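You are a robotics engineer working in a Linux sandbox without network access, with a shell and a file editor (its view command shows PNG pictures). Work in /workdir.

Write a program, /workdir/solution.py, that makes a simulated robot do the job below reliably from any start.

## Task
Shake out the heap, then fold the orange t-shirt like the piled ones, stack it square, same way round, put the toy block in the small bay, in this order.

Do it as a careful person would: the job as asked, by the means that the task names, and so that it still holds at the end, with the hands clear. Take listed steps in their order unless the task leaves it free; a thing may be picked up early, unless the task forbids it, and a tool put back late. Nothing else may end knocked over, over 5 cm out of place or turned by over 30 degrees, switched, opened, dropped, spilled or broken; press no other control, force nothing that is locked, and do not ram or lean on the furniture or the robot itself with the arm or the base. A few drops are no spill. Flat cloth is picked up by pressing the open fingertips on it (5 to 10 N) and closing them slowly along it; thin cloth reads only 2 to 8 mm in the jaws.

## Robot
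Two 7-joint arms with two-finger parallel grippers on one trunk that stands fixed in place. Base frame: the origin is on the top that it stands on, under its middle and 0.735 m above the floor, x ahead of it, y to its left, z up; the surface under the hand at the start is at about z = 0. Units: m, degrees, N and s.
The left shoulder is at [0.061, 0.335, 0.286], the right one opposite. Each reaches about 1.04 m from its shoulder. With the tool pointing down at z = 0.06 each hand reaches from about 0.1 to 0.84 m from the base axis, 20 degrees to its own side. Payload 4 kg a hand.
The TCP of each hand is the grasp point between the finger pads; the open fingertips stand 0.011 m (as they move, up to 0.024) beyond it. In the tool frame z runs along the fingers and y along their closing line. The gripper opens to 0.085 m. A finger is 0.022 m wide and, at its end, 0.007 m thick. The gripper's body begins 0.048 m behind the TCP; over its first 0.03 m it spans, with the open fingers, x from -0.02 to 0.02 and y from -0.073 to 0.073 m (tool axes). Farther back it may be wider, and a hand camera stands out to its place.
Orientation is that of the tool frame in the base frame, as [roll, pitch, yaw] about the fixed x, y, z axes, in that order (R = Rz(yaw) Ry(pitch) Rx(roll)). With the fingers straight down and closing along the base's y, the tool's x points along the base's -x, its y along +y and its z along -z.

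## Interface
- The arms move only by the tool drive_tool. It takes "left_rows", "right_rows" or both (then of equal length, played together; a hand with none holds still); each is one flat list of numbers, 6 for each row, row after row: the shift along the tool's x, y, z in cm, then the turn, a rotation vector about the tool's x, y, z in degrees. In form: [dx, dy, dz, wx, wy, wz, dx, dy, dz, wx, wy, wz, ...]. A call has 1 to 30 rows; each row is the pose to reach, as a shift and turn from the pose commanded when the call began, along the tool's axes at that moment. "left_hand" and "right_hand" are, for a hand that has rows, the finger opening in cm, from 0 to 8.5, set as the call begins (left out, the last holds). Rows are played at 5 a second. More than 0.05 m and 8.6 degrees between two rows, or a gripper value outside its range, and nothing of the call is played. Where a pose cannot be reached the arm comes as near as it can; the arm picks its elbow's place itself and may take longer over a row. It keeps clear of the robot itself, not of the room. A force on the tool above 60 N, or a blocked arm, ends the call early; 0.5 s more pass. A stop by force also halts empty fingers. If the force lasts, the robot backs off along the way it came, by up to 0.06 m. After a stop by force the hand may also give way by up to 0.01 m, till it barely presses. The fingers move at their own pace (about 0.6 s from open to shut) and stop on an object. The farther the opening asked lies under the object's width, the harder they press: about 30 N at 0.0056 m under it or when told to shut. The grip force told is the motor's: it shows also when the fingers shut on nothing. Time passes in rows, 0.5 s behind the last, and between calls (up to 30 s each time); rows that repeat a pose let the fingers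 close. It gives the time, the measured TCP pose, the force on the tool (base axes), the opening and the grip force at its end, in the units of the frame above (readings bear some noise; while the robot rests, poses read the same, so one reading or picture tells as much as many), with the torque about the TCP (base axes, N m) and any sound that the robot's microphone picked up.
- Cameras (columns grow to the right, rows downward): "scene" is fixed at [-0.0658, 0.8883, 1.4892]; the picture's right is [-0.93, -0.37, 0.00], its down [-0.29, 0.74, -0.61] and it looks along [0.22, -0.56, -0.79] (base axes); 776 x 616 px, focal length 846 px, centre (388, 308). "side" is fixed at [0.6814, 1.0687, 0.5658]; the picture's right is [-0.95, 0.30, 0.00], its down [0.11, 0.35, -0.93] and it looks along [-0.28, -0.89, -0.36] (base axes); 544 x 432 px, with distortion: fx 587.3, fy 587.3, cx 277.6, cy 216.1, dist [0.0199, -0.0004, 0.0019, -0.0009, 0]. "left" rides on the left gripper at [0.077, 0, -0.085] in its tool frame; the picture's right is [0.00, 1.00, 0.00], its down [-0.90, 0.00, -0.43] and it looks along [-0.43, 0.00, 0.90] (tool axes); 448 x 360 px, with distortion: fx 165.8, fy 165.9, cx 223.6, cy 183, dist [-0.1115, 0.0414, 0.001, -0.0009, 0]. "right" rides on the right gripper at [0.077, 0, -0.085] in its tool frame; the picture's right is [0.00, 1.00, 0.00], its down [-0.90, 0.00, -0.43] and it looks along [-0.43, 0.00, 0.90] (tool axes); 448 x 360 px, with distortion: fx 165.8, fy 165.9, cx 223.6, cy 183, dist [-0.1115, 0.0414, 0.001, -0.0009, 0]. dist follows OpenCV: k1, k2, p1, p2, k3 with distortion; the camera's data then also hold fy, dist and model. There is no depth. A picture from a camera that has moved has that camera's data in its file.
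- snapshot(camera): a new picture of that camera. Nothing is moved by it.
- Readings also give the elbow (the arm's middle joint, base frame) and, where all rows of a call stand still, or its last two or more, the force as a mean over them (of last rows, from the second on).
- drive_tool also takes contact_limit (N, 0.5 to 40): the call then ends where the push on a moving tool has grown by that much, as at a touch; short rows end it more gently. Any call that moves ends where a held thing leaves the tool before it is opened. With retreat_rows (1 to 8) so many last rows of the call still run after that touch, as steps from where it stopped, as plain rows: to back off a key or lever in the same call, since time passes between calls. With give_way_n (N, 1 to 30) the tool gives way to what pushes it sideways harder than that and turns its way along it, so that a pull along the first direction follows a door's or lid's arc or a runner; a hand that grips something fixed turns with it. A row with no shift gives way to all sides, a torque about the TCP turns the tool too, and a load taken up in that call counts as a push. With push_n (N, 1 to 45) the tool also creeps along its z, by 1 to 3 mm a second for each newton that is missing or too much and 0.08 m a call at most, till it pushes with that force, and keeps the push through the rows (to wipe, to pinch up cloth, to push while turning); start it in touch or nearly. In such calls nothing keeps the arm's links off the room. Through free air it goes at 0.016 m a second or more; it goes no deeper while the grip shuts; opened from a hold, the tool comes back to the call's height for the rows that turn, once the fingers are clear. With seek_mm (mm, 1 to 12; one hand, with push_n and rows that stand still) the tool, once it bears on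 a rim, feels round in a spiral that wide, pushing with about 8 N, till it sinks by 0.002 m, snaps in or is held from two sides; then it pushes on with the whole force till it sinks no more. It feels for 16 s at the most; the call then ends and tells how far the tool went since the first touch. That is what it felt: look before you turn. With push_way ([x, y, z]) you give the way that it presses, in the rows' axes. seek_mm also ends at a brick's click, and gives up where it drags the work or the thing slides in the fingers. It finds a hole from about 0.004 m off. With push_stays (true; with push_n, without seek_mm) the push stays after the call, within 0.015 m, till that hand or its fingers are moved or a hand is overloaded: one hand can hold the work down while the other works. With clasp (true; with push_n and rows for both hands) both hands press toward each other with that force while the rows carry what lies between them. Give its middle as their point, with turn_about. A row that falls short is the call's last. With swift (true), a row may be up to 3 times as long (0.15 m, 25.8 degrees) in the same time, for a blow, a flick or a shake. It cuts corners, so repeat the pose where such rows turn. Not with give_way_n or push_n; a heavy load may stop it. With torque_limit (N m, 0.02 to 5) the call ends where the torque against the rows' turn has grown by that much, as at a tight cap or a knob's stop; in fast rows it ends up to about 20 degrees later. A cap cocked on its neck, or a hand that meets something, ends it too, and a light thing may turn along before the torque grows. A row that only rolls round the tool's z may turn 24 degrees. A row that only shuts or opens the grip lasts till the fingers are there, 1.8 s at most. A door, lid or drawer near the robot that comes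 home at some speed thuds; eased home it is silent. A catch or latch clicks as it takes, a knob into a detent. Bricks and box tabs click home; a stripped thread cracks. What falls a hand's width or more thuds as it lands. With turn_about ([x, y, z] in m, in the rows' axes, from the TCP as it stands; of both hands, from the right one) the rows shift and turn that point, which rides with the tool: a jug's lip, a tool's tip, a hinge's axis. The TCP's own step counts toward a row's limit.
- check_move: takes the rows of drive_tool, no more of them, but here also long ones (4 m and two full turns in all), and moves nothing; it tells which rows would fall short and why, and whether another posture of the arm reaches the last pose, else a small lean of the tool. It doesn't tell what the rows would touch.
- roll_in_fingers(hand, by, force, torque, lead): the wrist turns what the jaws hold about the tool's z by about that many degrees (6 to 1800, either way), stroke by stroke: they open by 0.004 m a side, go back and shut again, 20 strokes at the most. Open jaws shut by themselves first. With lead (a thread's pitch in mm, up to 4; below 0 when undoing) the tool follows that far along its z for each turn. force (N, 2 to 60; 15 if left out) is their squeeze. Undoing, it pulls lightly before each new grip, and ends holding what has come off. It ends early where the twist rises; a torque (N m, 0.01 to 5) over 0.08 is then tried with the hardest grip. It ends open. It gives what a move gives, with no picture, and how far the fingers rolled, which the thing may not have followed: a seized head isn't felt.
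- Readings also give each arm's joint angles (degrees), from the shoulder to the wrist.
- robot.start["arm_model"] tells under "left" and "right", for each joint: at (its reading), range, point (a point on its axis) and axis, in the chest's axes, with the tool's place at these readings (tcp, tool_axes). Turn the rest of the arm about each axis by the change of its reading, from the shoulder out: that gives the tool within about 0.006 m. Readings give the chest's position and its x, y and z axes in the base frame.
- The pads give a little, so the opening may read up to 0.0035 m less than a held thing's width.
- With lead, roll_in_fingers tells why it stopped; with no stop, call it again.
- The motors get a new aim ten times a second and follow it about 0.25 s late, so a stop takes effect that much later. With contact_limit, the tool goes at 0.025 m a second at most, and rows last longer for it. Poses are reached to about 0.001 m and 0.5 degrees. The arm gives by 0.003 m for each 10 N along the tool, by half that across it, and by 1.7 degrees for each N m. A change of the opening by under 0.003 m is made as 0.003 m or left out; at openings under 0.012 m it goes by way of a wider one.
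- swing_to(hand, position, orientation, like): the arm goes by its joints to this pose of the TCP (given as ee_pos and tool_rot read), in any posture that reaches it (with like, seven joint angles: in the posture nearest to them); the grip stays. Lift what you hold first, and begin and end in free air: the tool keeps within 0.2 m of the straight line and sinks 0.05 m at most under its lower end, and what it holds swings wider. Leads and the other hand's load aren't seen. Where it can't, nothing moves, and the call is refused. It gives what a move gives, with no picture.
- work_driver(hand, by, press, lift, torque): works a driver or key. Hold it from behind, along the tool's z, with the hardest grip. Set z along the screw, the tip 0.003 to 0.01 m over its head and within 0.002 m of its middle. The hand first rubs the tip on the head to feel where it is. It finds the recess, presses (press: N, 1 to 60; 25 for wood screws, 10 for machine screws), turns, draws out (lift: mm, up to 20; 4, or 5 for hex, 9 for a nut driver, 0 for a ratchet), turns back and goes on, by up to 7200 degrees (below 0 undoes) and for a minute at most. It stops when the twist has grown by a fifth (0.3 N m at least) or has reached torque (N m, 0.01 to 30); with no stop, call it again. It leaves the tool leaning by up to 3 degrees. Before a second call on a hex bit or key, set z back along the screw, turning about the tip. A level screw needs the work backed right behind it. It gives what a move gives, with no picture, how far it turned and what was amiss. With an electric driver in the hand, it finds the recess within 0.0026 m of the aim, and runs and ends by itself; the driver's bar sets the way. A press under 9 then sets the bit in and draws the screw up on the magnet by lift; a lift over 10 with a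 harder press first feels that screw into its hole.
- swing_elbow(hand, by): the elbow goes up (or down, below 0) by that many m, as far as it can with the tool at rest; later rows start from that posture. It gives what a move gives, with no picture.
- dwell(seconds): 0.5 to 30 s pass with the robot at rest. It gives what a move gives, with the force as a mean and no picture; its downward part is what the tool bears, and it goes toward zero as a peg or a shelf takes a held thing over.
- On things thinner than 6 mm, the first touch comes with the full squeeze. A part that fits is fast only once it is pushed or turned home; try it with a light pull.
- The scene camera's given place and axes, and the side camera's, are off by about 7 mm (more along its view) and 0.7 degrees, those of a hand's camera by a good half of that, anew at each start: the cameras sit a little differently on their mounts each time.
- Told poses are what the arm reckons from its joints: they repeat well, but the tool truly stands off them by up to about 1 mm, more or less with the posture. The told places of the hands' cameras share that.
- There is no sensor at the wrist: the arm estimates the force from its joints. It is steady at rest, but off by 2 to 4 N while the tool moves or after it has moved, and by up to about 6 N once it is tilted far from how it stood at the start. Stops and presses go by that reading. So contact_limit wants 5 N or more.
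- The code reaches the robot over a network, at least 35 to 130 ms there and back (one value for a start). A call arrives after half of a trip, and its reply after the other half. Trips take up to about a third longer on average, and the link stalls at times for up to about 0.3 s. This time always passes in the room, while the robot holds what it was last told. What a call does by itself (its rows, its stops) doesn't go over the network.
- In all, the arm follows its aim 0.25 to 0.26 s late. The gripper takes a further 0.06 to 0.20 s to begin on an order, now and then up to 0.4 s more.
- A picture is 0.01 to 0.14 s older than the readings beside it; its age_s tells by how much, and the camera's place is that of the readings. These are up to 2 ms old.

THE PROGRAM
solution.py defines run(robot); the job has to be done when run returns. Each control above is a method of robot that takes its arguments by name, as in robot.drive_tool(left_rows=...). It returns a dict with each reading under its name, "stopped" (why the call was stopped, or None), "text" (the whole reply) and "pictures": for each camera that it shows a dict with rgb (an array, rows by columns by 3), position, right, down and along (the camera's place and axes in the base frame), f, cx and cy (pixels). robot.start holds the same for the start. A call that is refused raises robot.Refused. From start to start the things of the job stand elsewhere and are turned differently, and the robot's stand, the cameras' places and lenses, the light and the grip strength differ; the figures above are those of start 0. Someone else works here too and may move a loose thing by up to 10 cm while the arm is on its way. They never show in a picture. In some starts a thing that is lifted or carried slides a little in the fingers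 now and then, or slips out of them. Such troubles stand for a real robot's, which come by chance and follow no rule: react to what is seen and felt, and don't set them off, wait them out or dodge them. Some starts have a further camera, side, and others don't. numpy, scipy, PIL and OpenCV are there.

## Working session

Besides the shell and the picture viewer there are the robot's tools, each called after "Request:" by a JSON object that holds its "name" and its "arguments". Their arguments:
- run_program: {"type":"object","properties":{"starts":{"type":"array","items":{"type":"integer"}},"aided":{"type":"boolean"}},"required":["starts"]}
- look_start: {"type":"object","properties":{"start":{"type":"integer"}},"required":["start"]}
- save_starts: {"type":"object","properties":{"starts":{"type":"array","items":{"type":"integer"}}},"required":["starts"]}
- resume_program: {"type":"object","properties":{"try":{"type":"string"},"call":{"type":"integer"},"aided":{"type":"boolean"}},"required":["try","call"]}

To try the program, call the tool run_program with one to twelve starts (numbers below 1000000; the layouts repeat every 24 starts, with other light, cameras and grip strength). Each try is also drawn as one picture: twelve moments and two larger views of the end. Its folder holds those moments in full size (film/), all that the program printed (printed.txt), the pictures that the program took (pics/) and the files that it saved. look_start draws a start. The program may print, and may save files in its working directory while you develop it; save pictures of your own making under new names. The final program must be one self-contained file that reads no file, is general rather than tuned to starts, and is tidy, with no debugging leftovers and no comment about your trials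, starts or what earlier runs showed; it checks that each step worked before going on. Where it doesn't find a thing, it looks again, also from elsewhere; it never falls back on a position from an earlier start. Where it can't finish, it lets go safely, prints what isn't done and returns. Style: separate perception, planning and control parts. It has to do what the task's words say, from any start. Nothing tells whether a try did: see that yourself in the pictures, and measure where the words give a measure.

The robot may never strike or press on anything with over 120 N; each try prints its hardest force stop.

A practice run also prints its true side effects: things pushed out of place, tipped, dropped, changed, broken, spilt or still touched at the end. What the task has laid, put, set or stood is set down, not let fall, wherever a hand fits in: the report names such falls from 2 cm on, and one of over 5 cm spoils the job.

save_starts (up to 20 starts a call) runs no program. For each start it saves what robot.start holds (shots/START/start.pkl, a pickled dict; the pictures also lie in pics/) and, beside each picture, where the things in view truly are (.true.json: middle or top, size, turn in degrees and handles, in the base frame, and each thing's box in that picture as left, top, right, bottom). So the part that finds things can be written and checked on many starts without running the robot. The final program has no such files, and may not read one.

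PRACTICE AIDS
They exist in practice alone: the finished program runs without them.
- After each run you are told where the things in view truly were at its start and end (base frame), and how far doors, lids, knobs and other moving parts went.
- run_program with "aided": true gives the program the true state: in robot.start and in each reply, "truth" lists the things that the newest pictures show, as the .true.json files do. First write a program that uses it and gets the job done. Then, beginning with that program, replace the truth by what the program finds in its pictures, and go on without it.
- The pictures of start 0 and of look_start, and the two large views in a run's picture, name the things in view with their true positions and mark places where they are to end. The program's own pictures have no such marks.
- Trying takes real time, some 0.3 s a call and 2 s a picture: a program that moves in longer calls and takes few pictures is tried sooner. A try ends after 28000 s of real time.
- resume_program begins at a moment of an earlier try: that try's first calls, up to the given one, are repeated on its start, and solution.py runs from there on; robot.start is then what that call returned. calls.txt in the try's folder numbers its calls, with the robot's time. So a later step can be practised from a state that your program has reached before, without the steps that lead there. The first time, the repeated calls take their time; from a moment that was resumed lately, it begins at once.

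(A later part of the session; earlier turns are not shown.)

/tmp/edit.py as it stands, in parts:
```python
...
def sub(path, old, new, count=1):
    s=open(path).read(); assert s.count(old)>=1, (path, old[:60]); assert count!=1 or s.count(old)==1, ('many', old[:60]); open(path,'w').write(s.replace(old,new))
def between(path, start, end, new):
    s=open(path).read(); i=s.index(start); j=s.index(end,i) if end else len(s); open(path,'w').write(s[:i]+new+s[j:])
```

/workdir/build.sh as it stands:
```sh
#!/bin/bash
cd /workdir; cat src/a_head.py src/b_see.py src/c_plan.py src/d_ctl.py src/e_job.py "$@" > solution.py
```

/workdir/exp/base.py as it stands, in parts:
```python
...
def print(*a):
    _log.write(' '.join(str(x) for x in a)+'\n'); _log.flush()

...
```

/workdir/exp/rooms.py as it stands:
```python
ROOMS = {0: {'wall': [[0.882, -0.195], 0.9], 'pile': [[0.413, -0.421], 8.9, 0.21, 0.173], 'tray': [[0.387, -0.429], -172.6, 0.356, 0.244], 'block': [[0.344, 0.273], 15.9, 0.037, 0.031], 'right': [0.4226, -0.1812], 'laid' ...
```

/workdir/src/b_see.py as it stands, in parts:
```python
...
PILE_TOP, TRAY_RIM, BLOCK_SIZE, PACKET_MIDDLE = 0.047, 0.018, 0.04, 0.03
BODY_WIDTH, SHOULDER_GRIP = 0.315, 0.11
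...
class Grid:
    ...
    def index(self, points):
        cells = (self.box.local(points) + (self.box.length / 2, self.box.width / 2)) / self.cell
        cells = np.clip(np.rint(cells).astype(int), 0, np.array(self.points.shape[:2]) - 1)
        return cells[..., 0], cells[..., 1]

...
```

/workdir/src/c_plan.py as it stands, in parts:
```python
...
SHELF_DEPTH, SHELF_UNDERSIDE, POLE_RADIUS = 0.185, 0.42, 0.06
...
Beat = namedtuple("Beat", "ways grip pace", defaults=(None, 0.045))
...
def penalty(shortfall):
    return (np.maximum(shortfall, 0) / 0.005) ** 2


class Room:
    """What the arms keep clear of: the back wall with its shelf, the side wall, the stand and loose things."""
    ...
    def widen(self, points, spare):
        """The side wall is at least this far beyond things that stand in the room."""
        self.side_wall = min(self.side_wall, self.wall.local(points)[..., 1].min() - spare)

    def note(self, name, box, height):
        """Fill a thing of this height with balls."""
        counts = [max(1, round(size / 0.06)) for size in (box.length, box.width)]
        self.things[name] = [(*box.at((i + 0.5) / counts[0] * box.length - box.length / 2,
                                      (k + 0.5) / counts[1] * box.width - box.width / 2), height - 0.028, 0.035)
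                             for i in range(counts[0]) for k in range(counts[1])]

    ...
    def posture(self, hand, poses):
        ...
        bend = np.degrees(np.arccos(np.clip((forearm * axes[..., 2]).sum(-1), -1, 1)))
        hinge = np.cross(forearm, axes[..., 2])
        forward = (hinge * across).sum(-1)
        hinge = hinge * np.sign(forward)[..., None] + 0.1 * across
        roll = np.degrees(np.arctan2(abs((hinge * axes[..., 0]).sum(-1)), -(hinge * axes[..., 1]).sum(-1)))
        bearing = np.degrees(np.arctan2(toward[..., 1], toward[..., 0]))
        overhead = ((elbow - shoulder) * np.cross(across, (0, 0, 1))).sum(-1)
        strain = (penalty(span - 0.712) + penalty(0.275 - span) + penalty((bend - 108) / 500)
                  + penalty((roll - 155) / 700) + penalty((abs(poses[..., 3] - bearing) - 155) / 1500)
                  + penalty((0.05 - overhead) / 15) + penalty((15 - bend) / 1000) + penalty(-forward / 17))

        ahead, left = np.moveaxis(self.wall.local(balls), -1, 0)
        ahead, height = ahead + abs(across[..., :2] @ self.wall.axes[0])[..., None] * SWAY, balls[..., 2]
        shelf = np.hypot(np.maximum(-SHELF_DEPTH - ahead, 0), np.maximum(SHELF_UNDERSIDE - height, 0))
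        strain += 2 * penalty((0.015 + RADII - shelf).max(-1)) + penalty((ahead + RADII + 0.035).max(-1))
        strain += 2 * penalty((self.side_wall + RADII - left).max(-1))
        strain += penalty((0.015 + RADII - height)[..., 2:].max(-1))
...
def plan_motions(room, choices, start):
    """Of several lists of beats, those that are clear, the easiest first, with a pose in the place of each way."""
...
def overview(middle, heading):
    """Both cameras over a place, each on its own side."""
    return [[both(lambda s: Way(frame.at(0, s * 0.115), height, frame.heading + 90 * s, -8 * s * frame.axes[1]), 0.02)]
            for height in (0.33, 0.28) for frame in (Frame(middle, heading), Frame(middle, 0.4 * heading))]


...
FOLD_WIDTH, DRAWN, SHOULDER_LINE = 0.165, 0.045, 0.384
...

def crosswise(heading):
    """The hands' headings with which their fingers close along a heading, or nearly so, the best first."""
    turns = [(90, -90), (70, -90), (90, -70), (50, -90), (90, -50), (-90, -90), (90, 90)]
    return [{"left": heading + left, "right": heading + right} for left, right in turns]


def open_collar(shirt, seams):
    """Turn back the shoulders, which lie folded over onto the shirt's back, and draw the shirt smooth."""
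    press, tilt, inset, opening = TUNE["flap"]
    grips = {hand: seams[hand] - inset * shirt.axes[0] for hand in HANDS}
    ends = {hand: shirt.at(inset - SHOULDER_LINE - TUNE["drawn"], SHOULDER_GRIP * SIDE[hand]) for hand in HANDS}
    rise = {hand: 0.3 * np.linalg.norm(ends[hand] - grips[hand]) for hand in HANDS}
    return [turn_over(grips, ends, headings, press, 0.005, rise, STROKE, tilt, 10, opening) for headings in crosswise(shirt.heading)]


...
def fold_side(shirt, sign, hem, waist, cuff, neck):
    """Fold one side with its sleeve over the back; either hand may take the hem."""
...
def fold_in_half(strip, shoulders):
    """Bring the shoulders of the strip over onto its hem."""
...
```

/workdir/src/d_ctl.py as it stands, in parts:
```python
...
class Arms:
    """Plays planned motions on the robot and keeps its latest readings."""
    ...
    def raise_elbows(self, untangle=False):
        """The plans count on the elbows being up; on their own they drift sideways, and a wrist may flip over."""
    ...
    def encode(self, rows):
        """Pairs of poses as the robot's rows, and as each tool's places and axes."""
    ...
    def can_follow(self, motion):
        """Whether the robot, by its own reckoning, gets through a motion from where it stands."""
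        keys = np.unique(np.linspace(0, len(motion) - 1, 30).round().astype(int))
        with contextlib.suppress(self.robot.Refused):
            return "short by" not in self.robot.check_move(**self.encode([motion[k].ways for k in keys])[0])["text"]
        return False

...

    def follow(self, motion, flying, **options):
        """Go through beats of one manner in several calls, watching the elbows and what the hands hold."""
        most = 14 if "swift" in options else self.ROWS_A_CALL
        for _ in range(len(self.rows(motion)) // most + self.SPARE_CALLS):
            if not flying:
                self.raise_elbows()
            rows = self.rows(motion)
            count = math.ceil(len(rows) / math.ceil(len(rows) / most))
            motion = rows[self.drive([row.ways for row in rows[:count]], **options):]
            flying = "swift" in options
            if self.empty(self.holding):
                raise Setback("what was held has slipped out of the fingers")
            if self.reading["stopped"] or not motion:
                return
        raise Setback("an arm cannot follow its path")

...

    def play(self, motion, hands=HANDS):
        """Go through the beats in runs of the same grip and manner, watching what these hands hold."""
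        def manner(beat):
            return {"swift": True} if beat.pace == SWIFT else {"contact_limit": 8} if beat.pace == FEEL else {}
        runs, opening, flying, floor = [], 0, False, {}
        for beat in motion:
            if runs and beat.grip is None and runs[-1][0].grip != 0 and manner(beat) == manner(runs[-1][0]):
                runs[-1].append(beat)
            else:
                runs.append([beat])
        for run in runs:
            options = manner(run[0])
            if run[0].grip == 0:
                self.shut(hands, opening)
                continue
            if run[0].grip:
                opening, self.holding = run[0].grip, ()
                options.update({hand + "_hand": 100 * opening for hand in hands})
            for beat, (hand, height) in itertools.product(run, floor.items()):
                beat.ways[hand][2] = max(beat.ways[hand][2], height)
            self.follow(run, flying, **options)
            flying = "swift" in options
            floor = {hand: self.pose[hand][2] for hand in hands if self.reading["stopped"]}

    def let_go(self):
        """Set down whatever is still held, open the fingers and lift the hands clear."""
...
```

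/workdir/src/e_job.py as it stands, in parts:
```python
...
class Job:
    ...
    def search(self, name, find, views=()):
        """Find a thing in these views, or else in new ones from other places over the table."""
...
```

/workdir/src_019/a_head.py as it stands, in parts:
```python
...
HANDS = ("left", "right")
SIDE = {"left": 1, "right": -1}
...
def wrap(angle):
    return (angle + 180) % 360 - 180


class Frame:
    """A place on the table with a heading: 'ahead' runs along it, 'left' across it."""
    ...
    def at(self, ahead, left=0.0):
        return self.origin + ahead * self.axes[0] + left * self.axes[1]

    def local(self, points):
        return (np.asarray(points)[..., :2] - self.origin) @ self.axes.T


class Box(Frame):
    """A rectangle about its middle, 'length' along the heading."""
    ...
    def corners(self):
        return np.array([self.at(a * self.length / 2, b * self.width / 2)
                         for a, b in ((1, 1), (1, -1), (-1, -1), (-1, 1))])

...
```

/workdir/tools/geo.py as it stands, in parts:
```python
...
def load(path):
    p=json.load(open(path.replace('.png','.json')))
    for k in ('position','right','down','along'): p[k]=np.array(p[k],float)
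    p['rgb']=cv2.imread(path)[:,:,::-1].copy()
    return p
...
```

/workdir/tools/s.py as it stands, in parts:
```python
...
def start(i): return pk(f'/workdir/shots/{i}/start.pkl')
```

```bash
cd /workdir && cat > tools/dry.py <<'EOF'
import sys,re,collections
T=collections.OrderedDict()
for l in open(sys.argv[1]):
    if not l.startswith('    '): continue
    k,name,hd=l.split()[:3]; bad=re.findall(r"row \d+: (.*?); short by (\S+) m and (\S+) deg",l)
    why=''.join(('o' if 'other arm' in b[0] else 'b' if 'body' in b[0] else 'j' if 'joint' in b[0] else 'r') for b in bad) if 'in reach' not in l else ''
    if 'REFUSED' in l: why='X'
    T.setdefault(int(k),collections.OrderedDict()).setdefault(name,[]).append((hd,why))
names={'90,-90':'S','70,-90':'l','50,-90':'L','90,-70':'r','90,-50':'R','-90,-90':'<','90,90':'>'}
for k,steps in T.items():
    print('%2d'%k,' | '.join(n+' '+' '.join(names.get(h,h) + ('!'+w if w else '') for h,w in v) for n,v in steps.items()))
EOF
python tools/dry.py runs/020_start20/log.txt
```

```text
 0 flap L <!b l S r R >!j | side+1 0,0 0,-25 0,25 -25,0 25,0 0,0 | side-1 0,0 0,-25 0,25 0,0 -25,0 25,0 | half <!b L | stack L l <!j S r R >!oj
 1 flap R >!j r S l L < | side+1 0,0 -25,0 25,0 0,-25 0,25 0,0 | side-1 0,0 0,0 0,-25 -25,0 0,25 25,0 | half R >!b r | stack L l R <!jo >!oj r S
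 2 flap L <!b l S r R >!j | side+1 0,0 0,-25 0,25 25,0 -25,0 0,0 | side-1 0,0 0,-25 0,25 0,0 25,0 -25,0!o | half <!b L | stack L l <!j S r R >!oj
 3 flap L l <!j S r R >!j | side+1 0,0 0,-25 0,25 25,0 -25,0!oo | side-1 0,0 0,-25 0,25 -25,0 25,0 | half <!b L | stack L l <!o S r R >
 4 flap L l < S r R >!j | side+1 0,0 0,-25 | side-1 0,0 0,-25 0,25 -25,0 0,0 25,0 | half <!j | stack L S l r R <!j >
 5 flap L <!jo l S r R >!j | side+1 0,0 0,-25 0,25 25,0 -25,0 | side-1 0,0 0,-25 0,25 -25,0 25,0 0,0 | half l L <!b S R r >!oj | stack r L R S l <!j >!j
 6 flap L <!j l S r R >!oj | side+1 0,0 0,-25 0,25 0,0 -25,0 25,0 | side-1 0,0 0,-25 0,25 0,0 -25,0 25,0 | half L <!b l | stack L l S r R >!oj <!j
 7 flap < L l S r R >!j | side+1 0,0 25,0 | side-1 0,0 0,-25 0,25 25,0 0,0 -25,0 | half < L | stack < l
 8 flap L <!j l S r R >!j | side+1 0,0 0,-25 0,25 25,0 | side-1 0,0 0,-25 0,25 -25,0 25,0 0,0 | half <!j L | stack L <!j l r S R >!oj
 9 flap l L S <!j r R >!j | side+1 0,0 0,-25 0,25 25,0 | side-1 0,0 0,-25 0,25 0,0 -25,0 25,0 | half L r R S l <!j | stack l L S r R >!j
10 flap L l <!o S r R >!oj | side+1 0,-25 0,0 0,25 25,0 -25,0 | side-1 0,0 0,-25 0,25 -25,0 25,0!o 0,0 | half <!j | stack L l R r S <!j >
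11 flap l L S <!jo r R >!j | side+1 0,0 0,-25 0,25 25,0 | side-1 0,0 0,-25 0,25 0,0 -25,0 25,0 | half L r R S l <!b | stack l L R S r > <!j
12 flap R >!b r S l L < | side+1 0,0 0,-25 -25,0 25,0 0,25 0,0 | side-1 0,0 0,0 0,-25 -25,0 0,25 25,0 | half R >!b r | stack R >!oj S l L r <!jo
13 flap L <!b l S r R >!j | side+1 0,0 0,-25 0,25 0,0 25,0 -25,0 | side-1 0,0 0,-25 0,25 -25,0 25,0 0,0 | half L <!b l | stack L <!j S r R >!oj
14 flap L <!j l S r R >!j | side+1 0,0 0,-25 0,25 -25,0 25,0 0,0 | side-1 0,0 0,-25 0,25 -25,0 25,0 0,0 | half <!b l | stack R l L S r >!j <!o
15 flap <!o L l S r R >!j | side+1 0,0 0,-25 0,25 | side-1 0,0 0,-25 0,25 25,0 -25,0 0,0!oo | half <!j L | stack l L <!j S r R >!oj
16 flap L l <!o S r R >!j | side+1 0,-25 0,25 0,0 25,0!oo -25,0 | side-1 0,0 0,-25 0,25 -25,0!o 0,0!oo 25,0!oo | half <!j | stack L l <!j r S R >
17 flap L <!b l S r R >!oj | side+1 0,0 0,-25 0,25 0,0 -25,0 25,0 | side-1 0,0 0,-25 0,25 0,0 -25,0 25,0 | half <!b | stack L l <!b
18 flap L <!j l S r R >!j | side+1 0,0 0,-25 0,25 -25,0!j | side-1 0,0 0,-25 0,25 25,0 -25,0 0,0 | half L l <!b | stack L S r R l > <!j
19 flap L <!b l S r R >!oj | side+1 0,0 0,-25 0,25 -25,0 25,0 | side-1 0,0 0,-25 0,25 0,0 -25,0 25,0 | half <!b L | stack L l <!j r R S >!oj
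20 flap L <!j l S r R > | side+1 0,0 0,-25 0,25 0,0 -25,0 25,0 | side-1 0,0 0,-25 0,25 25,0 0,0 | half L <!b l | stack L <!b l S r R
21 flap l L S <!jo r R >!oj | side+1 0,0 0,-25 0,25 0,0 25,0 | side-1 0,0 0,-25 0,25 0,0 -25,0 25,0 | half L r R S <!b | stack L l <!j S r R >!oj
22 flap L <!b l S r R >!oj | side+1 0,0 0,-25 0,25 -25,0 0,0 25,0 | side-1 0,0 0,-25 0,25 0,0 -25,0 25,0 | half L <!b l | stack L l <!j S r R >!oj
23 flap l < L S r R >!oj | side+1 25,0 0,-25 0,0 | side-1 0,-25 0,25 0,0 -25,0!j 0,0!oo 25,0!oo | half S R r l >!j <!j L | stack L R S r l <!j >
```

```bash
cd /workdir && cat > /tmp/e7.py <<'EOF'
import sys; sys.path.insert(0,'/tmp')
from edit import *
P='/workdir/src/c_plan.py'; D='/workdir/src/d_ctl.py'; J='/workdir/src/e_job.py'; B='/workdir/src/b_see.py'
between(P,'def crosswise(','def open_collar(','''def crosswise(heading):
    """The hands' headings with which their fingers close along a heading, or nearly so, the best first."""
    eased = "left" if heading > 0 else "right"
    return [{hand: heading + SIDE[hand] * (90 - ease * (hand == eased)) for hand in HANDS} for ease in (0, 20, 40)]


''')
sub(P,'''penalty((roll - 155) / 700) + penalty((abs(poses[..., 3] - bearing) - 155) / 1500)''','''penalty((roll - 160) / 2000) + penalty((abs(poses[..., 3] - bearing) - 170) / 2000)''')
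sub(D,'def follow(self, motion, flying, **options):','def follow(self, motion, flying, elbows_up, **options):')
sub(D,'            if not flying:\n','            if elbows_up and not flying:\n')
sub(D,'def play(self, motion, hands=HANDS):','def play(self, motion, hands=HANDS, elbows_up=True):')
sub(D,'self.follow(run, flying, **options)','self.follow(run, flying, elbows_up, **options)')
EOF
python /tmp/e7.py; sed -i 's/for k in sorted(R):/for k in sorted(R)[int(sys.argv[1])::2]:/; s#open(.*rooms.py.*#pickle.dump(rec,open("/tmp/rec%s.pkl"%sys.argv[1],"wb"))#' /tmp/mkdry.py; export OMP_NUM_THREADS=1 OPENBLAS_NUM_THREADS=1; (python /tmp/mkdry.py 0 > /tmp/d0.txt & python /tmp/mkdry.py 1 > /tmp/d1.txt; wait); sort -n /tmp/d0.txt /tmp/d1.txt | tr '\n' ';'; python - <<'EOF'
import pickle
r={**pickle.load(open('/tmp/rec0.pkl','rb')),**pickle.load(open('/tmp/rec1.pkl','rb'))}
open('/workdir/exp/rooms.py','w').write('\nROOMS = %r\n'%dict(sorted(r.items())))
EOF
```

```text
0 [0.59  0.163] 36.0 12s;1 [0.622 0.225] 30.0 12s;2 [0.55  0.093] 36.0 12s;3 [0.616 0.336] 42.0 12s;4 [0.59  0.303] 36.0 13s;5 [0.622 0.225] 30.0 13s;6 [0.59  0.123] 36.0 12s;7 [0.501 0.231] 48.0 13s;8 [0.59 0.1 ] 0.0 13s;9 [0.622 0.205] 30.0 12s;10 [0.616 0.381] 42.0 13s;11 [0.59  0.223] 36.0 12s;12 [ 0.602 -0.065] -30.0 12s;13 [0.59  0.083] 36.0 12s;14 [0.582 0.24 ] 30.0 13s;15 [0.622 0.205] 30.0 13s;16 [0.601 0.416] 48.0 13s;17 [0.55  0.073] 36.0 12s;18 [0.61  0.223] 36.0 13s;19 [0.57  0.163] 36.0 13s;20 [0.59  0.073] 36.0 12s;21 [0.612 0.18 ] 24.0 12s;22 [0.65 0.08] 0.0 13s;23 [0.59  0.418] 36.0 13s;
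```

```bash
cd /workdir && cat > exp/dry2.py <<'EOF'

import traceback, os, re
_log = open('log.txt', 'w')
def log(*a): _log.write(' '.join(str(x) for x in a) + '\n'); _log.flush()
def steps_of(laid, pile):
    shirt = Frame(laid.at(-DRAWN), laid.heading)
    strip, packet = (Box(shirt.at(middle), shirt.heading, length, FOLD_WIDTH) for middle, length in ((-0.205, 0.41), (-0.1, 0.205)))
    seams = {hand: laid.at(-0.195, 0.02 + SHOULDER_GRIP * SIDE[hand]) for hand in HANDS}
    return dict(flap=(laid.at(-0.19), open_collar(laid, seams)),
                **{'side%+d' % s: (shirt.at(-0.21), fold_side(shirt, s, s * BODY_WIDTH / 2, s * BODY_WIDTH / 2, (-0.31, s * 0.235), 0)) for s in (1, -1)},
                half=(shirt.at(-0.21), fold_in_half(strip, {hand: (-0.2, 0.055 * SIDE[hand]) for hand in HANDS})),
                stack=(shirt.at(-0.11), stack(packet, {hand: (-0.1, 0.058 * SIDE[hand]) for hand in HANDS}, pile, 0)))
SEEN = []
_drive = Arms.drive
def drive(arms, rows, **o):
    n = _drive(arms, rows, **o); r = arms.reading
    SEEN.append(({h: np.array(r[h + '_joint angles']) for h in HANDS}, {h: np.array(r[h + '_elbow']) for h in HANDS}, 'short by' in r['text'])); return n
Arms.drive = drive
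def run(robot):
  try:
    arms = Arms(robot); part = int(re.search(r'start(\d+)', os.getcwd())[1]) // 24
    for k, r in list(ROOMS.items())[part::4]:
        room = Room(Frame(*r['wall']), r['right']); pile, tray, block = (Box(*r[n]) for n in ('pile', 'tray', 'block')); laid = Frame(*r['laid'])
        room.widen(pile.origin, 0.16); room.widen(tray.corners(), 0.045); room.note('block', block, BLOCK_SIZE); room.note('tray', tray, TRAY_RIM)
        for name, (place, choices) in steps_of(laid, pile).items():
            arms.play(plan_motions(room, overview(place, laid.heading), arms.pose)[0]); arms.raise_elbows(untangle=True)
            for m in plan_motions(room, choices, arms.pose):
                keys = np.unique(np.linspace(0, len(m) - 1, 30).round().astype(int)); g = next(i for i, b in enumerate(m) if b.grip == 0)
                text = robot.check_move(**arms.encode([m[i].ways for i in keys])[0])['text']
                log('   ', k, name, '%d,%d' % tuple(wrap(m[g].ways[h][3] - laid.heading).round() for h in HANDS), len(m), g, repr(text[:900]))
            raised = [[Beat({h: w._replace(z=max(w.z, 0.05) + 0.025 * (w.z < 0.2)) for h, w in b.ways.items()}, 0.02 if i == 0 else None, b.pace) for i, b in enumerate(beats)] for beats in choices]
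            ms = plan_motions(room, raised, arms.pose); m = next((m for m in ms if arms.can_follow(m)), None)
            if m is None: log('RUN', k, name, 'none'); continue
            del SEEN[:]; err = ''
            try: arms.play(m, elbows_up=False)
            except Setback as e: err = str(e)[:100]; arms.let_go()
            row = []
            for h in HANDS:
                J = np.array([s[0][h] for s in SEEN]); E = np.array([s[1][h] for s in SEEN]); a, l = room.wall.local(E).T
                row += ['|', 'j3 %d..%d j5 %d..%d j6 %d j7 %d..%d' % (J[:, 2].min(), J[:, 2].max(), J[:, 4].min(), J[:, 4].max(), J[:, 5].min(), J[:, 6].min(), J[:, 6].max()),
                        'shelf %.2f side %.2f z %.2f' % (np.hypot(np.maximum(-SHELF_DEPTH - a, 0), np.maximum(SHELF_UNDERSIDE - E[:, 2], 0)).min(), (l - room.side_wall).min(), E[:, 2].min())]
            log('RUN', k, name, 'choice', [x is m for x in ms].index(True), '%d,%d' % tuple(wrap(m[len(m) // 3].ways[h][3] - laid.heading).round() for h in HANDS), 'balks', sum(s[2] for s in SEEN), *row, err)
  except Exception: log(traceback.format_exc())
EOF
./build.sh exp/rooms.py exp/dry2.py
```

```text
(no output)
```

Request:
{"name": "run_program", "arguments": {"starts": [20,44,68,92], "aided": true}}

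```text
start 20: the program ran to its end; ended at 553 s after 350 calls; force stops 0; side effects: none; picture: runs/021_start20/film.png
truly, at the start (base frame, m): orange t-shirt middle [0.633, 0.013, 0.032], its own corners (two of the hem, then the upper outer ends) [[0.555, 0.001, 0.001], [0.626, 0.016, 0.001], [0.691, -0.081, 0.001], [0.572, 0.084, 0.001]], the middle of its top edge [0.719, -0.003, 0.005], 20% lying open; toy block middle [0.387, 0.272, 0.02], turned -116.0 degrees; small bay top [0.267, -0.573, 0.005], turned -87.0 degrees; folded teal t-shirt middle [0.437, -0.561, 0.036], turned -86.0 degrees; blue towel middle [0.727, -0.417, 0.01], its own corners [[0.596, -0.601, 0.001], [0.817, -0.64, 0.001], [0.802, -0.189, 0.001], [0.628, -0.227, 0.001]], 59% lying open; folded blue t-shirt middle [0.451, -0.566, 0.015], turned -89.0 degrees; memory tray middle [0.406, -0.566, 0.009], turned -87.0 degrees
truly, at the end (base frame, m): orange t-shirt middle [0.63, 0.02, 0.029], its own corners (two of the hem, then the upper outer ends) [[0.554, 0.001, 0.001], [0.626, 0.016, 0.001], [0.691, -0.081, 0.001], [0.572, 0.084, 0.001]], the middle of its top edge [0.719, -0.003, 0.005], 20% lying open; toy block middle [0.387, 0.272, 0.02], turned -116.0 degrees; small bay top [0.267, -0.573, 0.005], turned -87.0 degrees; folded teal t-shirt middle [0.437, -0.561, 0.036], turned -86.0 degrees; memory tray middle [0.406, -0.566, 0.009], turned -87.0 degrees; folded blue t-shirt middle [0.451, -0.566, 0.015], turned -89.0 degrees; blue towel middle [0.727, -0.417, 0.01], its own corners [[0.596, -0.601, 0.001], [0.817, -0.64, 0.001], [0.802, -0.189, 0.001], [0.628, -0.227, 0.001]], 59% lying open

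start 44: the program ran to its end; ended at 539 s after 356 calls; force stops 0; side effects: none; picture: runs/021_start44/film.png
truly, at the start (base frame, m): orange t-shirt middle [0.633, 0.013, 0.032], its own corners (two of the hem, then the upper outer ends) [[0.555, 0.001, 0.001], [0.626, 0.016, 0.001], [0.691, -0.081, 0.001], [0.572, 0.084, 0.001]], the middle of its top edge [0.719, -0.003, 0.005], 20% lying open; toy block middle [0.387, 0.272, 0.02], turned -116.0 degrees; small bay top [0.267, -0.573, 0.005], turned -87.0 degrees; folded teal t-shirt middle [0.437, -0.561, 0.036], turned -86.0 degrees; folded blue t-shirt middle [0.451, -0.566, 0.015], turned -89.0 degrees; memory tray middle [0.406, -0.566, 0.009], turned -87.0 degrees; blue towel middle [0.727, -0.417, 0.01], its own corners [[0.596, -0.601, 0.001], [0.817, -0.64, 0.001], [0.802, -0.189, 0.001], [0.628, -0.227, 0.001]], 59% lying open
truly, at the end (base frame, m): orange t-shirt middle [0.633, 0.02, 0.028], its own corners (two of the hem, then the upper outer ends) [[0.554, 0.001, 0.001], [0.626, 0.016, 0.001], [0.692, -0.081, 0.001], [0.572, 0.084, 0.001]], the middle of its top edge [0.719, -0.002, 0.005], 20% lying open; toy block middle [0.387, 0.272, 0.02], turned -116.0 degrees; small bay top [0.267, -0.573, 0.005], turned -87.0 degrees; folded teal t-shirt middle [0.437, -0.561, 0.036], turned -86.0 degrees; memory tray middle [0.406, -0.566, 0.009], turned -87.0 degrees; folded blue t-shirt middle [0.451, -0.566, 0.015], turned -89.0 degrees

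start 68: the program ran to its end; ended at 515 s after 352 calls; force stops 0; side effects: none; picture: runs/021_start68/film.png
truly, at the start (base frame, m): orange t-shirt middle [0.633, 0.013, 0.032], its own corners (two of the hem, then the upper outer ends) [[0.555, 0.001, 0.001], [0.626, 0.016, 0.001], [0.691, -0.081, 0.001], [0.572, 0.084, 0.001]], the middle of its top edge [0.719, -0.003, 0.005], 20% lying open; toy block middle [0.387, 0.272, 0.02], turned -116.0 degrees; small bay top [0.267, -0.573, 0.005], turned -87.0 degrees; folded teal t-shirt middle [0.437, -0.561, 0.036], turned -86.0 degrees; folded blue t-shirt middle [0.451, -0.566, 0.015], turned -89.0 degrees; memory tray middle [0.406, -0.566, 0.009], turned -87.0 degrees; blue towel middle [0.727, -0.417, 0.01], its own corners [[0.596, -0.601, 0.001], [0.817, -0.64, 0.001], [0.802, -0.189, 0.001], [0.628, -0.227, 0.001]], 59% lying open
truly, at the end (base frame, m): orange t-shirt middle [0.623, 0.031, 0.027], its own corners (two of the hem, then the upper outer ends) [[0.552, 0.002, 0.002], [0.625, 0.014, 0.001], [0.692, -0.081, 0.001], [0.572, 0.085, 0.001]], the middle of its top edge [0.719, -0.002, 0.005], 20% lying open; toy block middle [0.387, 0.272, 0.02], turned -116.0 degrees; small bay top [0.267, -0.573, 0.005], turned -87.0 degrees; folded teal t-shirt middle [0.437, -0.561, 0.036], turned -86.0 degrees; memory tray middle [0.406, -0.566, 0.009], turned -87.0 degrees; folded blue t-shirt middle [0.451, -0.566, 0.015], turned -89.0 degrees

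start 92: the program ran to its end; ended at 547 s after 350 calls; force stops 1, the hardest at 66 N; side effects: none; picture: runs/021_start92/film.png
truly, at the start (base frame, m): orange t-shirt middle [0.633, 0.013, 0.032], its own corners (two of the hem, then the upper outer ends) [[0.555, 0.001, 0.001], [0.626, 0.016, 0.001], [0.691, -0.081, 0.001], [0.572, 0.084, 0.001]], the middle of its top edge [0.719, -0.003, 0.005], 20% lying open; toy block middle [0.387, 0.272, 0.02], turned -116.0 degrees; small bay top [0.267, -0.573, 0.005], turned -87.0 degrees; folded teal t-shirt middle [0.437, -0.561, 0.036], turned -86.0 degrees; folded blue t-shirt middle [0.451, -0.566, 0.015], turned -89.0 degrees; blue towel middle [0.727, -0.417, 0.01], its own corners [[0.596, -0.601, 0.001], [0.817, -0.64, 0.001], [0.802, -0.189, 0.001], [0.628, -0.227, 0.001]], 59% lying open; memory tray middle [0.406, -0.566, 0.009], turned -87.0 degrees
truly, at the end (base frame, m): orange t-shirt middle [0.633, 0.016, 0.029], its own corners (two of the hem, then the upper outer ends) [[0.555, 0.001, 0.001], [0.626, 0.016, 0.001], [0.691, -0.081, 0.001], [0.572, 0.084, 0.001]], the middle of its top edge [0.719, -0.003, 0.005], 20% lying open; toy block middle [0.387, 0.272, 0.02], turned -116.0 degrees; small bay top [0.267, -0.573, 0.005], turned -87.0 degrees
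```

```bash
cd /workdir && cat runs/021_*/log.txt > /tmp/dry.txt; python tools/dry.py /tmp/dry.txt | sed -E 's/\| side\+1.*\| half/| half/' | sort -n; grep -c RUN /tmp/dry.txt; grep RUN /tmp/dry.txt | grep -v "balks 0 " | cut -c1-300; grep -A5 Trace /tmp/dry.txt; echo; grep "RUN.* half" /tmp/dry.txt | sort -k2 -n | sed -E 's/RUN //; s/choice //; s/balks //; s/ shelf [^|]*//g' | cut -c1-200; python - <<'EOF'
import re,collections
M=collections.defaultdict(list)
for l in open('/tmp/dry.txt'):
    if l.startswith('RUN') and 'shelf' in l:
        k,name=l.split()[1:3]
        for h,m in zip('lr',re.findall(r'shelf (\S+) side (\S+) z (\S+)',l)):
            for q,v in zip(('shelf','side','z'),m): M[name,q].append((float(v),h+k))
for key,v in M.items(): print(key,sorted(v)[:4])
EOF
```

```text
 0 flap L l S | half L l S | stack L l S
 1 flap l L S | half L l S | stack L l S
 2 flap L l S | half L l S | stack L l S
 3 flap l L S | half L l S | stack L l S
 4 flap L l S | half l L S | stack L S l
 5 flap l L S | half L l S | stack l L S
 6 flap L l S | half L l S | stack L S l
 7 flap L l S | half L l S | stack L l S!j
 8 flap r R S | half R | stack R r S
 9 flap l L S | half L l S | stack l L S
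10 flap L l S | half l L S | stack L l S
11 flap L l S | half L l S | stack L S l
12 flap R r S | half R r S | stack r R S
13 flap L l S | half L l S | stack L S l
14 flap L S l | half l L S | stack S L l
15 flap l L S | half L l S | stack l L S
16 flap L l S | half l L S | stack L l S
17 flap L l S | half L l S | stack l L S
18 flap L l S | half L l S | stack S L l
19 flap L l S | half L l S | stack L l S
20 flap L l S | half L l S | stack L l S
21 flap l L S | half L l S | stack L l S
22 flap S r R | half R r S | stack r R S
23 flap S l L | half S l L | stack L S l
120

0 half 0 50,-90 0 | j3 4..11 j5 -17..0 j6 30 j7 -156..-84| j3 -20..-5 j5 -19..-3 j6 19 j7 -90..-67
1 half 0 50,-90 0 | j3 1..9 j5 -16..11 j6 36 j7 -157..-71| j3 -7..5 j5 -13..-1 j6 23 j7 -101..-95
2 half 0 50,-90 0 | j3 5..16 j5 -31..-5 j6 40 j7 -151..-74| j3 3..24 j5 -33..-21 j6 42 j7 -76..-22
3 half 0 50,-90 0 | j3 1..9 j5 -23..11 j6 33 j7 -161..-62| j3 0..2 j5 -20..-11 j6 29 j7 -86..-74
4 half 0 50,-90 0 | j3 -9..14 j5 -16..16 j6 35 j7 -168..-69| j3 2..13 j5 -27..-16 j6 29 j7 -91..-80
5 half 0 50,-90 0 | j3 1..9 j5 -16..10 j6 36 j7 -156..-71| j3 -5..0 j5 -14..-9 j6 23 j7 -96..-93
6 half 0 50,-90 0 | j3 4..7 j5 -15..0 j6 33 j7 -159..-90| j3 8..18 j5 -29..-21 j6 39 j7 -72..-49
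7 half 0 50,-90 0 | j3 -2..32 j5 -17..12 j6 25 j7 -162..-126| j3 -6..13 j5 -40..-17 j6 24 j7 -73..-43
8 half 0 90,-50 0 | j3 11..24 j5 -33..-14 j6 31 j7 -129..-78| j3 -9..1 j5 -3..8 j6 23 j7 -124..-84
9 half 0 50,-90 0 | j3 0..6 j5 -14..11 j6 38 j7 -158..-74| j3 -5..7 j5 -16..-3 j6 23 j7 -98..-89
10 half 0 50,-90 0 | j3 -5..1 j5 -17..14 j6 34 j7 -159..-63| j3 -2..0 j5 -16..-9 j6 34 j7 -90..-83
11 half 0 50,-90 0 | j3 -2..7 j5 -14..7 j6 27 j7 -160..-80| j3 -12..0 j5 -7..4 j6 25 j7 -110..-89
12 half 0 90,-50 0 | j3 -1..20 j5 -30..-8 j6 36 j7 -90..-42| j3 -6..3 j5 -18..9 j6 32 j7 -162..-82
13 half 0 50,-90 0 | j3 8..17 j5 -22..-7 j6 45 j7 -145..-89| j3 15..20 j5 -31..-22 j6 40 j7 -67..-40
14 half 0 50,-90 0 | j3 3..11 j5 -20..2 j6 23 j7 -150..-65| j3 5..8 j5 -5..4 j6 28 j7 -127..-103
15 half 0 50,-90 0 | j3 0..6 j5 -14..11 j6 38 j7 -158..-74| j3 -10..3 j5 -12..0 j6 22 j7 -100..-94
16 half 0 50,-90 0 | j3 -5..9 j5 -13..8 j6 40 j7 -156..-72| j3 10..15 j5 -25..-18 j6 20 j7 -83..-68
17 half 0 50,-90 0 | j3 12..22 j5 -26..-15 j6 45 j7 -146..-85| j3 3..18 j5 -29..-16 j6 42 j7 -77..-28
18 half 0 50,-90 0 | j3 0..8 j5 -27..4 j6 27 j7 -154..-64| j3 -1..2 j5 -1..4 j6 26 j7 -106..-95
19 half 0 50,-90 0 | j3 3..17 j5 -31..-3 j6 34 j7 -146..-65| j3 10..28 j5 -35..-25 j6 39 j7 -82..-43
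20 half 0 50,-90 0 | j3 4..13 j5 -19..-5 j6 45 j7 -148..-92| j3 14..19 j5 -27..-21 j6 40 j7 -68..-39
21 half 0 50,-90 0 | j3 0..9 j5 -16..11 j6 35 j7 -156..-69| j3 -8..-2 j5 -8..-7 j6 19 j7 -112..-99
22 half 0 90,-50 0 | j3 0..20 j5 -38..-3 j6 29 j7 -138..-75| j3 -9..3 j5 -4..7 j6 24 j7 -109..-84
23 half 0 90,-90 0 | j3 0..28 j5 -27..0 j6 35 j7 -166..-84| j3 -2..6 j5 -40..-11 j6 29 j7 -100..-73
('flap', 'shelf') [(0.14, 'l7'), (0.32, 'r23'), (0.36, 'r19'), (0.37, 'r15')]
('flap', 'side') [(0.21, 'r23'), (0.22, 'r6'), (0.25, 'r10'), (0.25, 'r16')]
('flap', 'z') [(0.46, 'r23'), (0.48, 'r10'), (0.48, 'r16'), (0.51, 'r3')]
('side+1', 'shelf') [(0.13, 'l7'), (0.31, 'l2'), (0.32, 'l17'), (0.32, 'l23')]
('side+1', 'side') [(0.16, 'r15'), (0.18, 'r4'), (0.21, 'r18'), (0.21, 'r19')]
('side+1', 'z') [(0.45, 'r8'), (0.47, 'r12'), (0.47, 'r14'), (0.47, 'r16')]
('side-1', 'shelf') [(0.14, 'l7'), (0.3, 'l19'), (0.31, 'l14'), (0.31, 'l17')]
('side-1', 'side') [(0.23, 'r10'), (0.25, 'r9'), (0.26, 'r14'), (0.27, 'r3')]
('side-1', 'z') [(0.45, 'r10'), (0.45, 'r12'), (0.45, 'r14'), (0.46, 'l20')]
('half', 'shelf') [(0.17, 'l7'), (0.26, 'l22'), (0.28, 'r7'), (0.31, 'l23')]
('half', 'side') [(0.24, 'r10'), (0.27, 'r11'), (0.27, 'r12'), (0.27, 'r16')]
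('half', 'z') [(0.44, 'r23'), (0.44, 'r3'), (0.44, 'r4'), (0.46, 'r10')]
('stack', 'shelf') [(0.15, 'l7'), (0.34, 'l23'), (0.35, 'l14'), (0.35, 'r6')]
('stack', 'side') [(0.1, 'r10'), (0.1, 'r16'), (0.12, 'r23'), (0.14, 'r4')]
('stack', 'z') [(0.46, 'l20'), (0.48, 'l13'), (0.48, 'l17'), (0.49, 'l0')]
```

```bash
cd /workdir && grep RUN /tmp/dry.txt | grep -E "stop|fell|cannot|none" | cut -c1-330; grep -n -i -B1 -A1 "stop" runs/021_start92/calls.txt | cut -c1-200 | head; grep "RUN" /tmp/dry.txt | grep -E "stack|flap" | awk '{print $3,$6}' | sort | uniq -c
```

```text
RUN 7 stack choice 0 50,-90 balks 0 | j3 0..9 j5 -4..19 j6 29 j7 -149..-140 shelf 0.15 side 0.68 z 0.58 | j3 9..17 j5 -10..0 j6 28 j7 -81..-46 shelf 0.38 side 0.42 z 0.61 stopped in row 10 (right hand): the force on the tool passed its limit at 66 N (the readings are fro
     10 flap 50,-90
     11 flap 70,-90
      1 flap 90,-50
      2 flap 90,-70
     10 stack 50,-90
     10 stack 70,-90
      1 stack 90,-50
      1 stack 90,-70
      2 stack 90,-90
```

```bash
cd /workdir && grep -E "= is_stacked (True|False) \[" runs/017_*/log.txt runs/019_*/log.txt | sed -E 's#runs/0.._start##; s#/log.txt:= is_stacked##; s/\[[^]]*\] [-0-9.]+ (0\.[0-9]+ x)/\1/; s/widths \[[^]]*\]//; s/cpu.*//; s/ +/ /g'; python -m tools.first 19 s5 > /dev/null
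```

```text
1447 True 0.231 x 0.190 all [0.242 0.209] off [ 0.003 -0. ] -2.7 
1465 True 0.208 x 0.180 all [0.222 0.195] off [-0. 0.006] 0.8 
1490 True 0.207 x 0.185 all [0.224 0.195] off [0.008 0.003] 1.5 
1516 True 0.214 x 0.178 all [0.233 0.197] off [-0.001 0.005] 0.5 
1542 True 0.209 x 0.182 all [0.221 0.194] off [-0.001 0.003] -1.3 
1568 True 0.205 x 0.195 all [0.224 0.215] off [ 0.003 -0.002] -0.3 
1618 True 0.210 x 0.192 all [0.22 0.209] off [ 0.001 -0. ] -0.2 
1645 True 0.197 x 0.176 all [0.221 0.194] off [ 0.003 -0.002] 1.2 
1671 True 0.221 x 0.188 all [0.23 0.208] off [0. 0.002] -2.4 
1697 True 0.212 x 0.179 all [0.228 0.196] off [0. 0.005] 1.4 
1724 True 0.208 x 0.185 all [0.22 0.208] off [0.007 0. ] -1.7 
2023 True 0.215 x 0.207 all [0.226 0.215] off [-0. -0.001] -1.8 
2063 True 0.214 x 0.193 all [0.235 0.205] off [0.002 0.004] -0.3 
2074 True 0.221 x 0.183 all [0.227 0.194] off [0.003 0.007] -1.2 
2096 False 0.212 x 0.187 all [0.229 0.204] off [ 0.001 -0.009] -6.5 
2096 True 0.211 x 0.213 all [0.232 0.243] off [0.007 0.003] 2.2 
2131 True 0.225 x 0.182 all [0.234 0.194] off [ 0.005 -0.012] -0.6 
2158 False 0.208 x 0.181 all [0.225 0.192] off [ 0.008 -0.012] -6.8 
2158 True 0.215 x 0.200 all [0.235 0.223] off [0.003 0.003] 0.7 
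2160 True 0.199 x 0.208 all [0.22 0.212] off [ 0.007 -0.003] -1.0 
2187 False 0.214 x 0.199 all [0.231 0.207] off [0.005 0.002] -6.2 
2187 True 0.216 x 0.207 all [0.222 0.213] off [ 0.001 -0. ] -1.8 
2213 True 0.217 x 0.211 all [0.231 0.225] off [0.004 0.003] 1.0 
2244 True 0.208 x 0.184 all [0.232 0.192] off [0.014 0.005] -5.0 
2270 True 0.203 x 0.188 all [0.222 0.197] off [-0.004 -0.006] -4.9 
2297 True 0.199 x 0.183 all [0.211 0.198] off [ 0.007 -0.007] -2.1 
```

View /workdir/out/a.png

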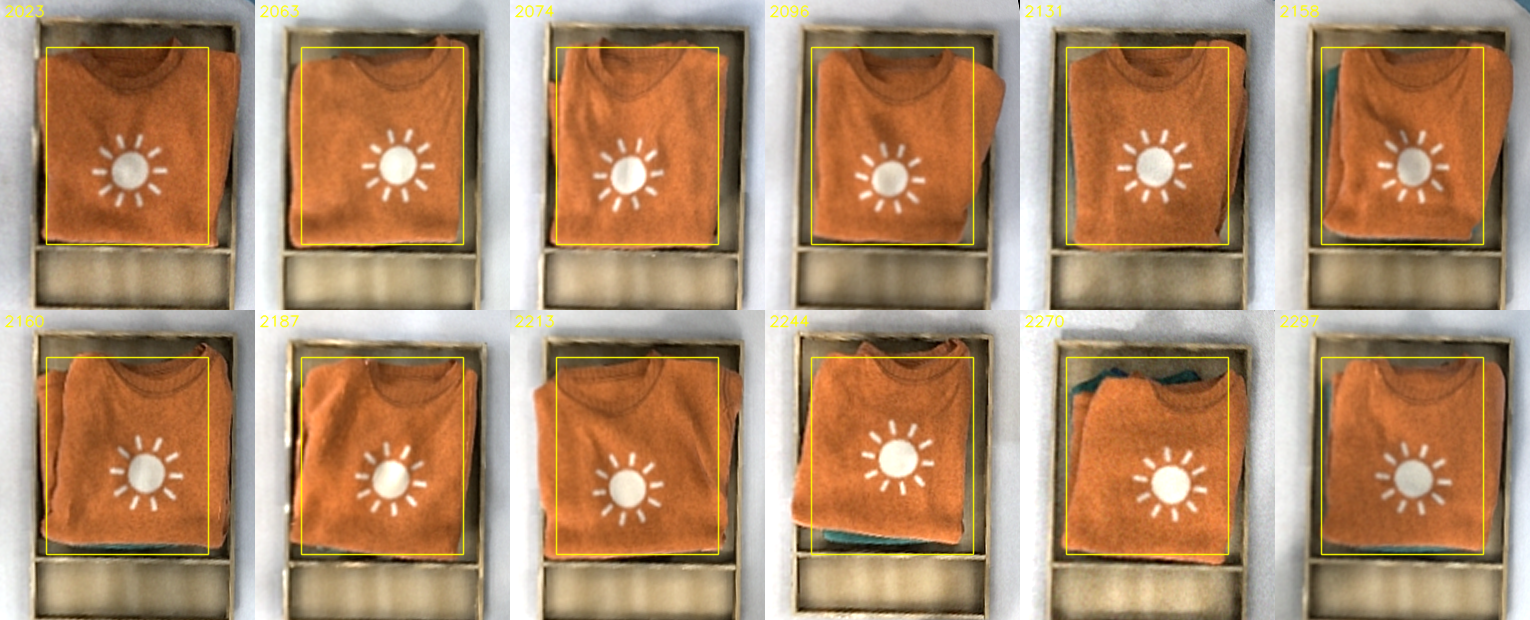

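```bash
cd /workdir && ls && wc -l src/*.py && cat src/a_head.py && cat build.sh
```

```text
build.sh
exp
out
pics
runs
shots
solution.py
src
src_009
src_010
src_014
src_017
src_018
src_019
start0
tools
   70 src/a_head.py
  401 src/b_see.py
  460 src/c_plan.py
  190 src/d_ctl.py
  235 src/e_job.py
 1356 total
"""Shake out a t-shirt, fold it, stack it on the pile and put the toy block away.

Parts: geometry, perception (pictures -> places), planning (places -> hand paths),
control (paths -> robot calls) and the job itself. Units are m and degrees.
"""
import contextlib
import itertools
import math
from collections import namedtuple

import cv2
import numpy as np
from scipy.spatial.transform import Rotation

HANDS = ("left", "right")
SIDE = {"left": 1, "right": -1}


class Setback(Exception):
    """A step did not work."""


# ---------------------------------------------------------------- geometry

def unit(heading):
    return np.array([math.cos(math.radians(heading)), math.sin(math.radians(heading))])


def heading_of(vector):
    return math.degrees(math.atan2(vector[1], vector[0]))


def wrap(angle):
    return (angle + 180) % 360 - 180


class Frame:
    """A place on the table with a heading: 'ahead' runs along it, 'left' across it."""

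    def __init__(self, origin, heading):
        self.origin, self.heading = np.array(origin[:2], float), heading
        self.axes = np.array([unit(heading), unit(heading + 90)])

    def at(self, ahead, left=0.0):
        return self.origin + ahead * self.axes[0] + left * self.axes[1]

    def local(self, points):
        return (np.asarray(points)[..., :2] - self.origin) @ self.axes.T


class Box(Frame):
    """A rectangle about its middle, 'length' along the heading."""

    def __init__(self, origin, heading, length, width):
        super().__init__(origin, heading)
        self.length, self.width = length, width

    def corners(self):
        return np.array([self.at(a * self.length / 2, b * self.width / 2)
                         for a, b in ((1, 1), (1, -1), (-1, -1), (-1, 1))])

    def contains(self, points, margin=0.0):
        return (abs(self.local(points)) < (self.length / 2 + margin, self.width / 2 + margin)).all(-1)

    def facing(self, heading):
        """The same rectangle, described from the side nearest to this heading."""
        quarters = round(wrap(heading - self.heading) / 90)
        size = (self.width, self.length) if quarters % 2 else (self.length, self.width)
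        return Box(self.origin, wrap(self.heading + 90 * quarters), *size)

#!/bin/bash
cd /workdir; cat src/a_head.py src/b_see.py src/c_plan.py src/d_ctl.py src/e_job.py "$@" > solution.py
```

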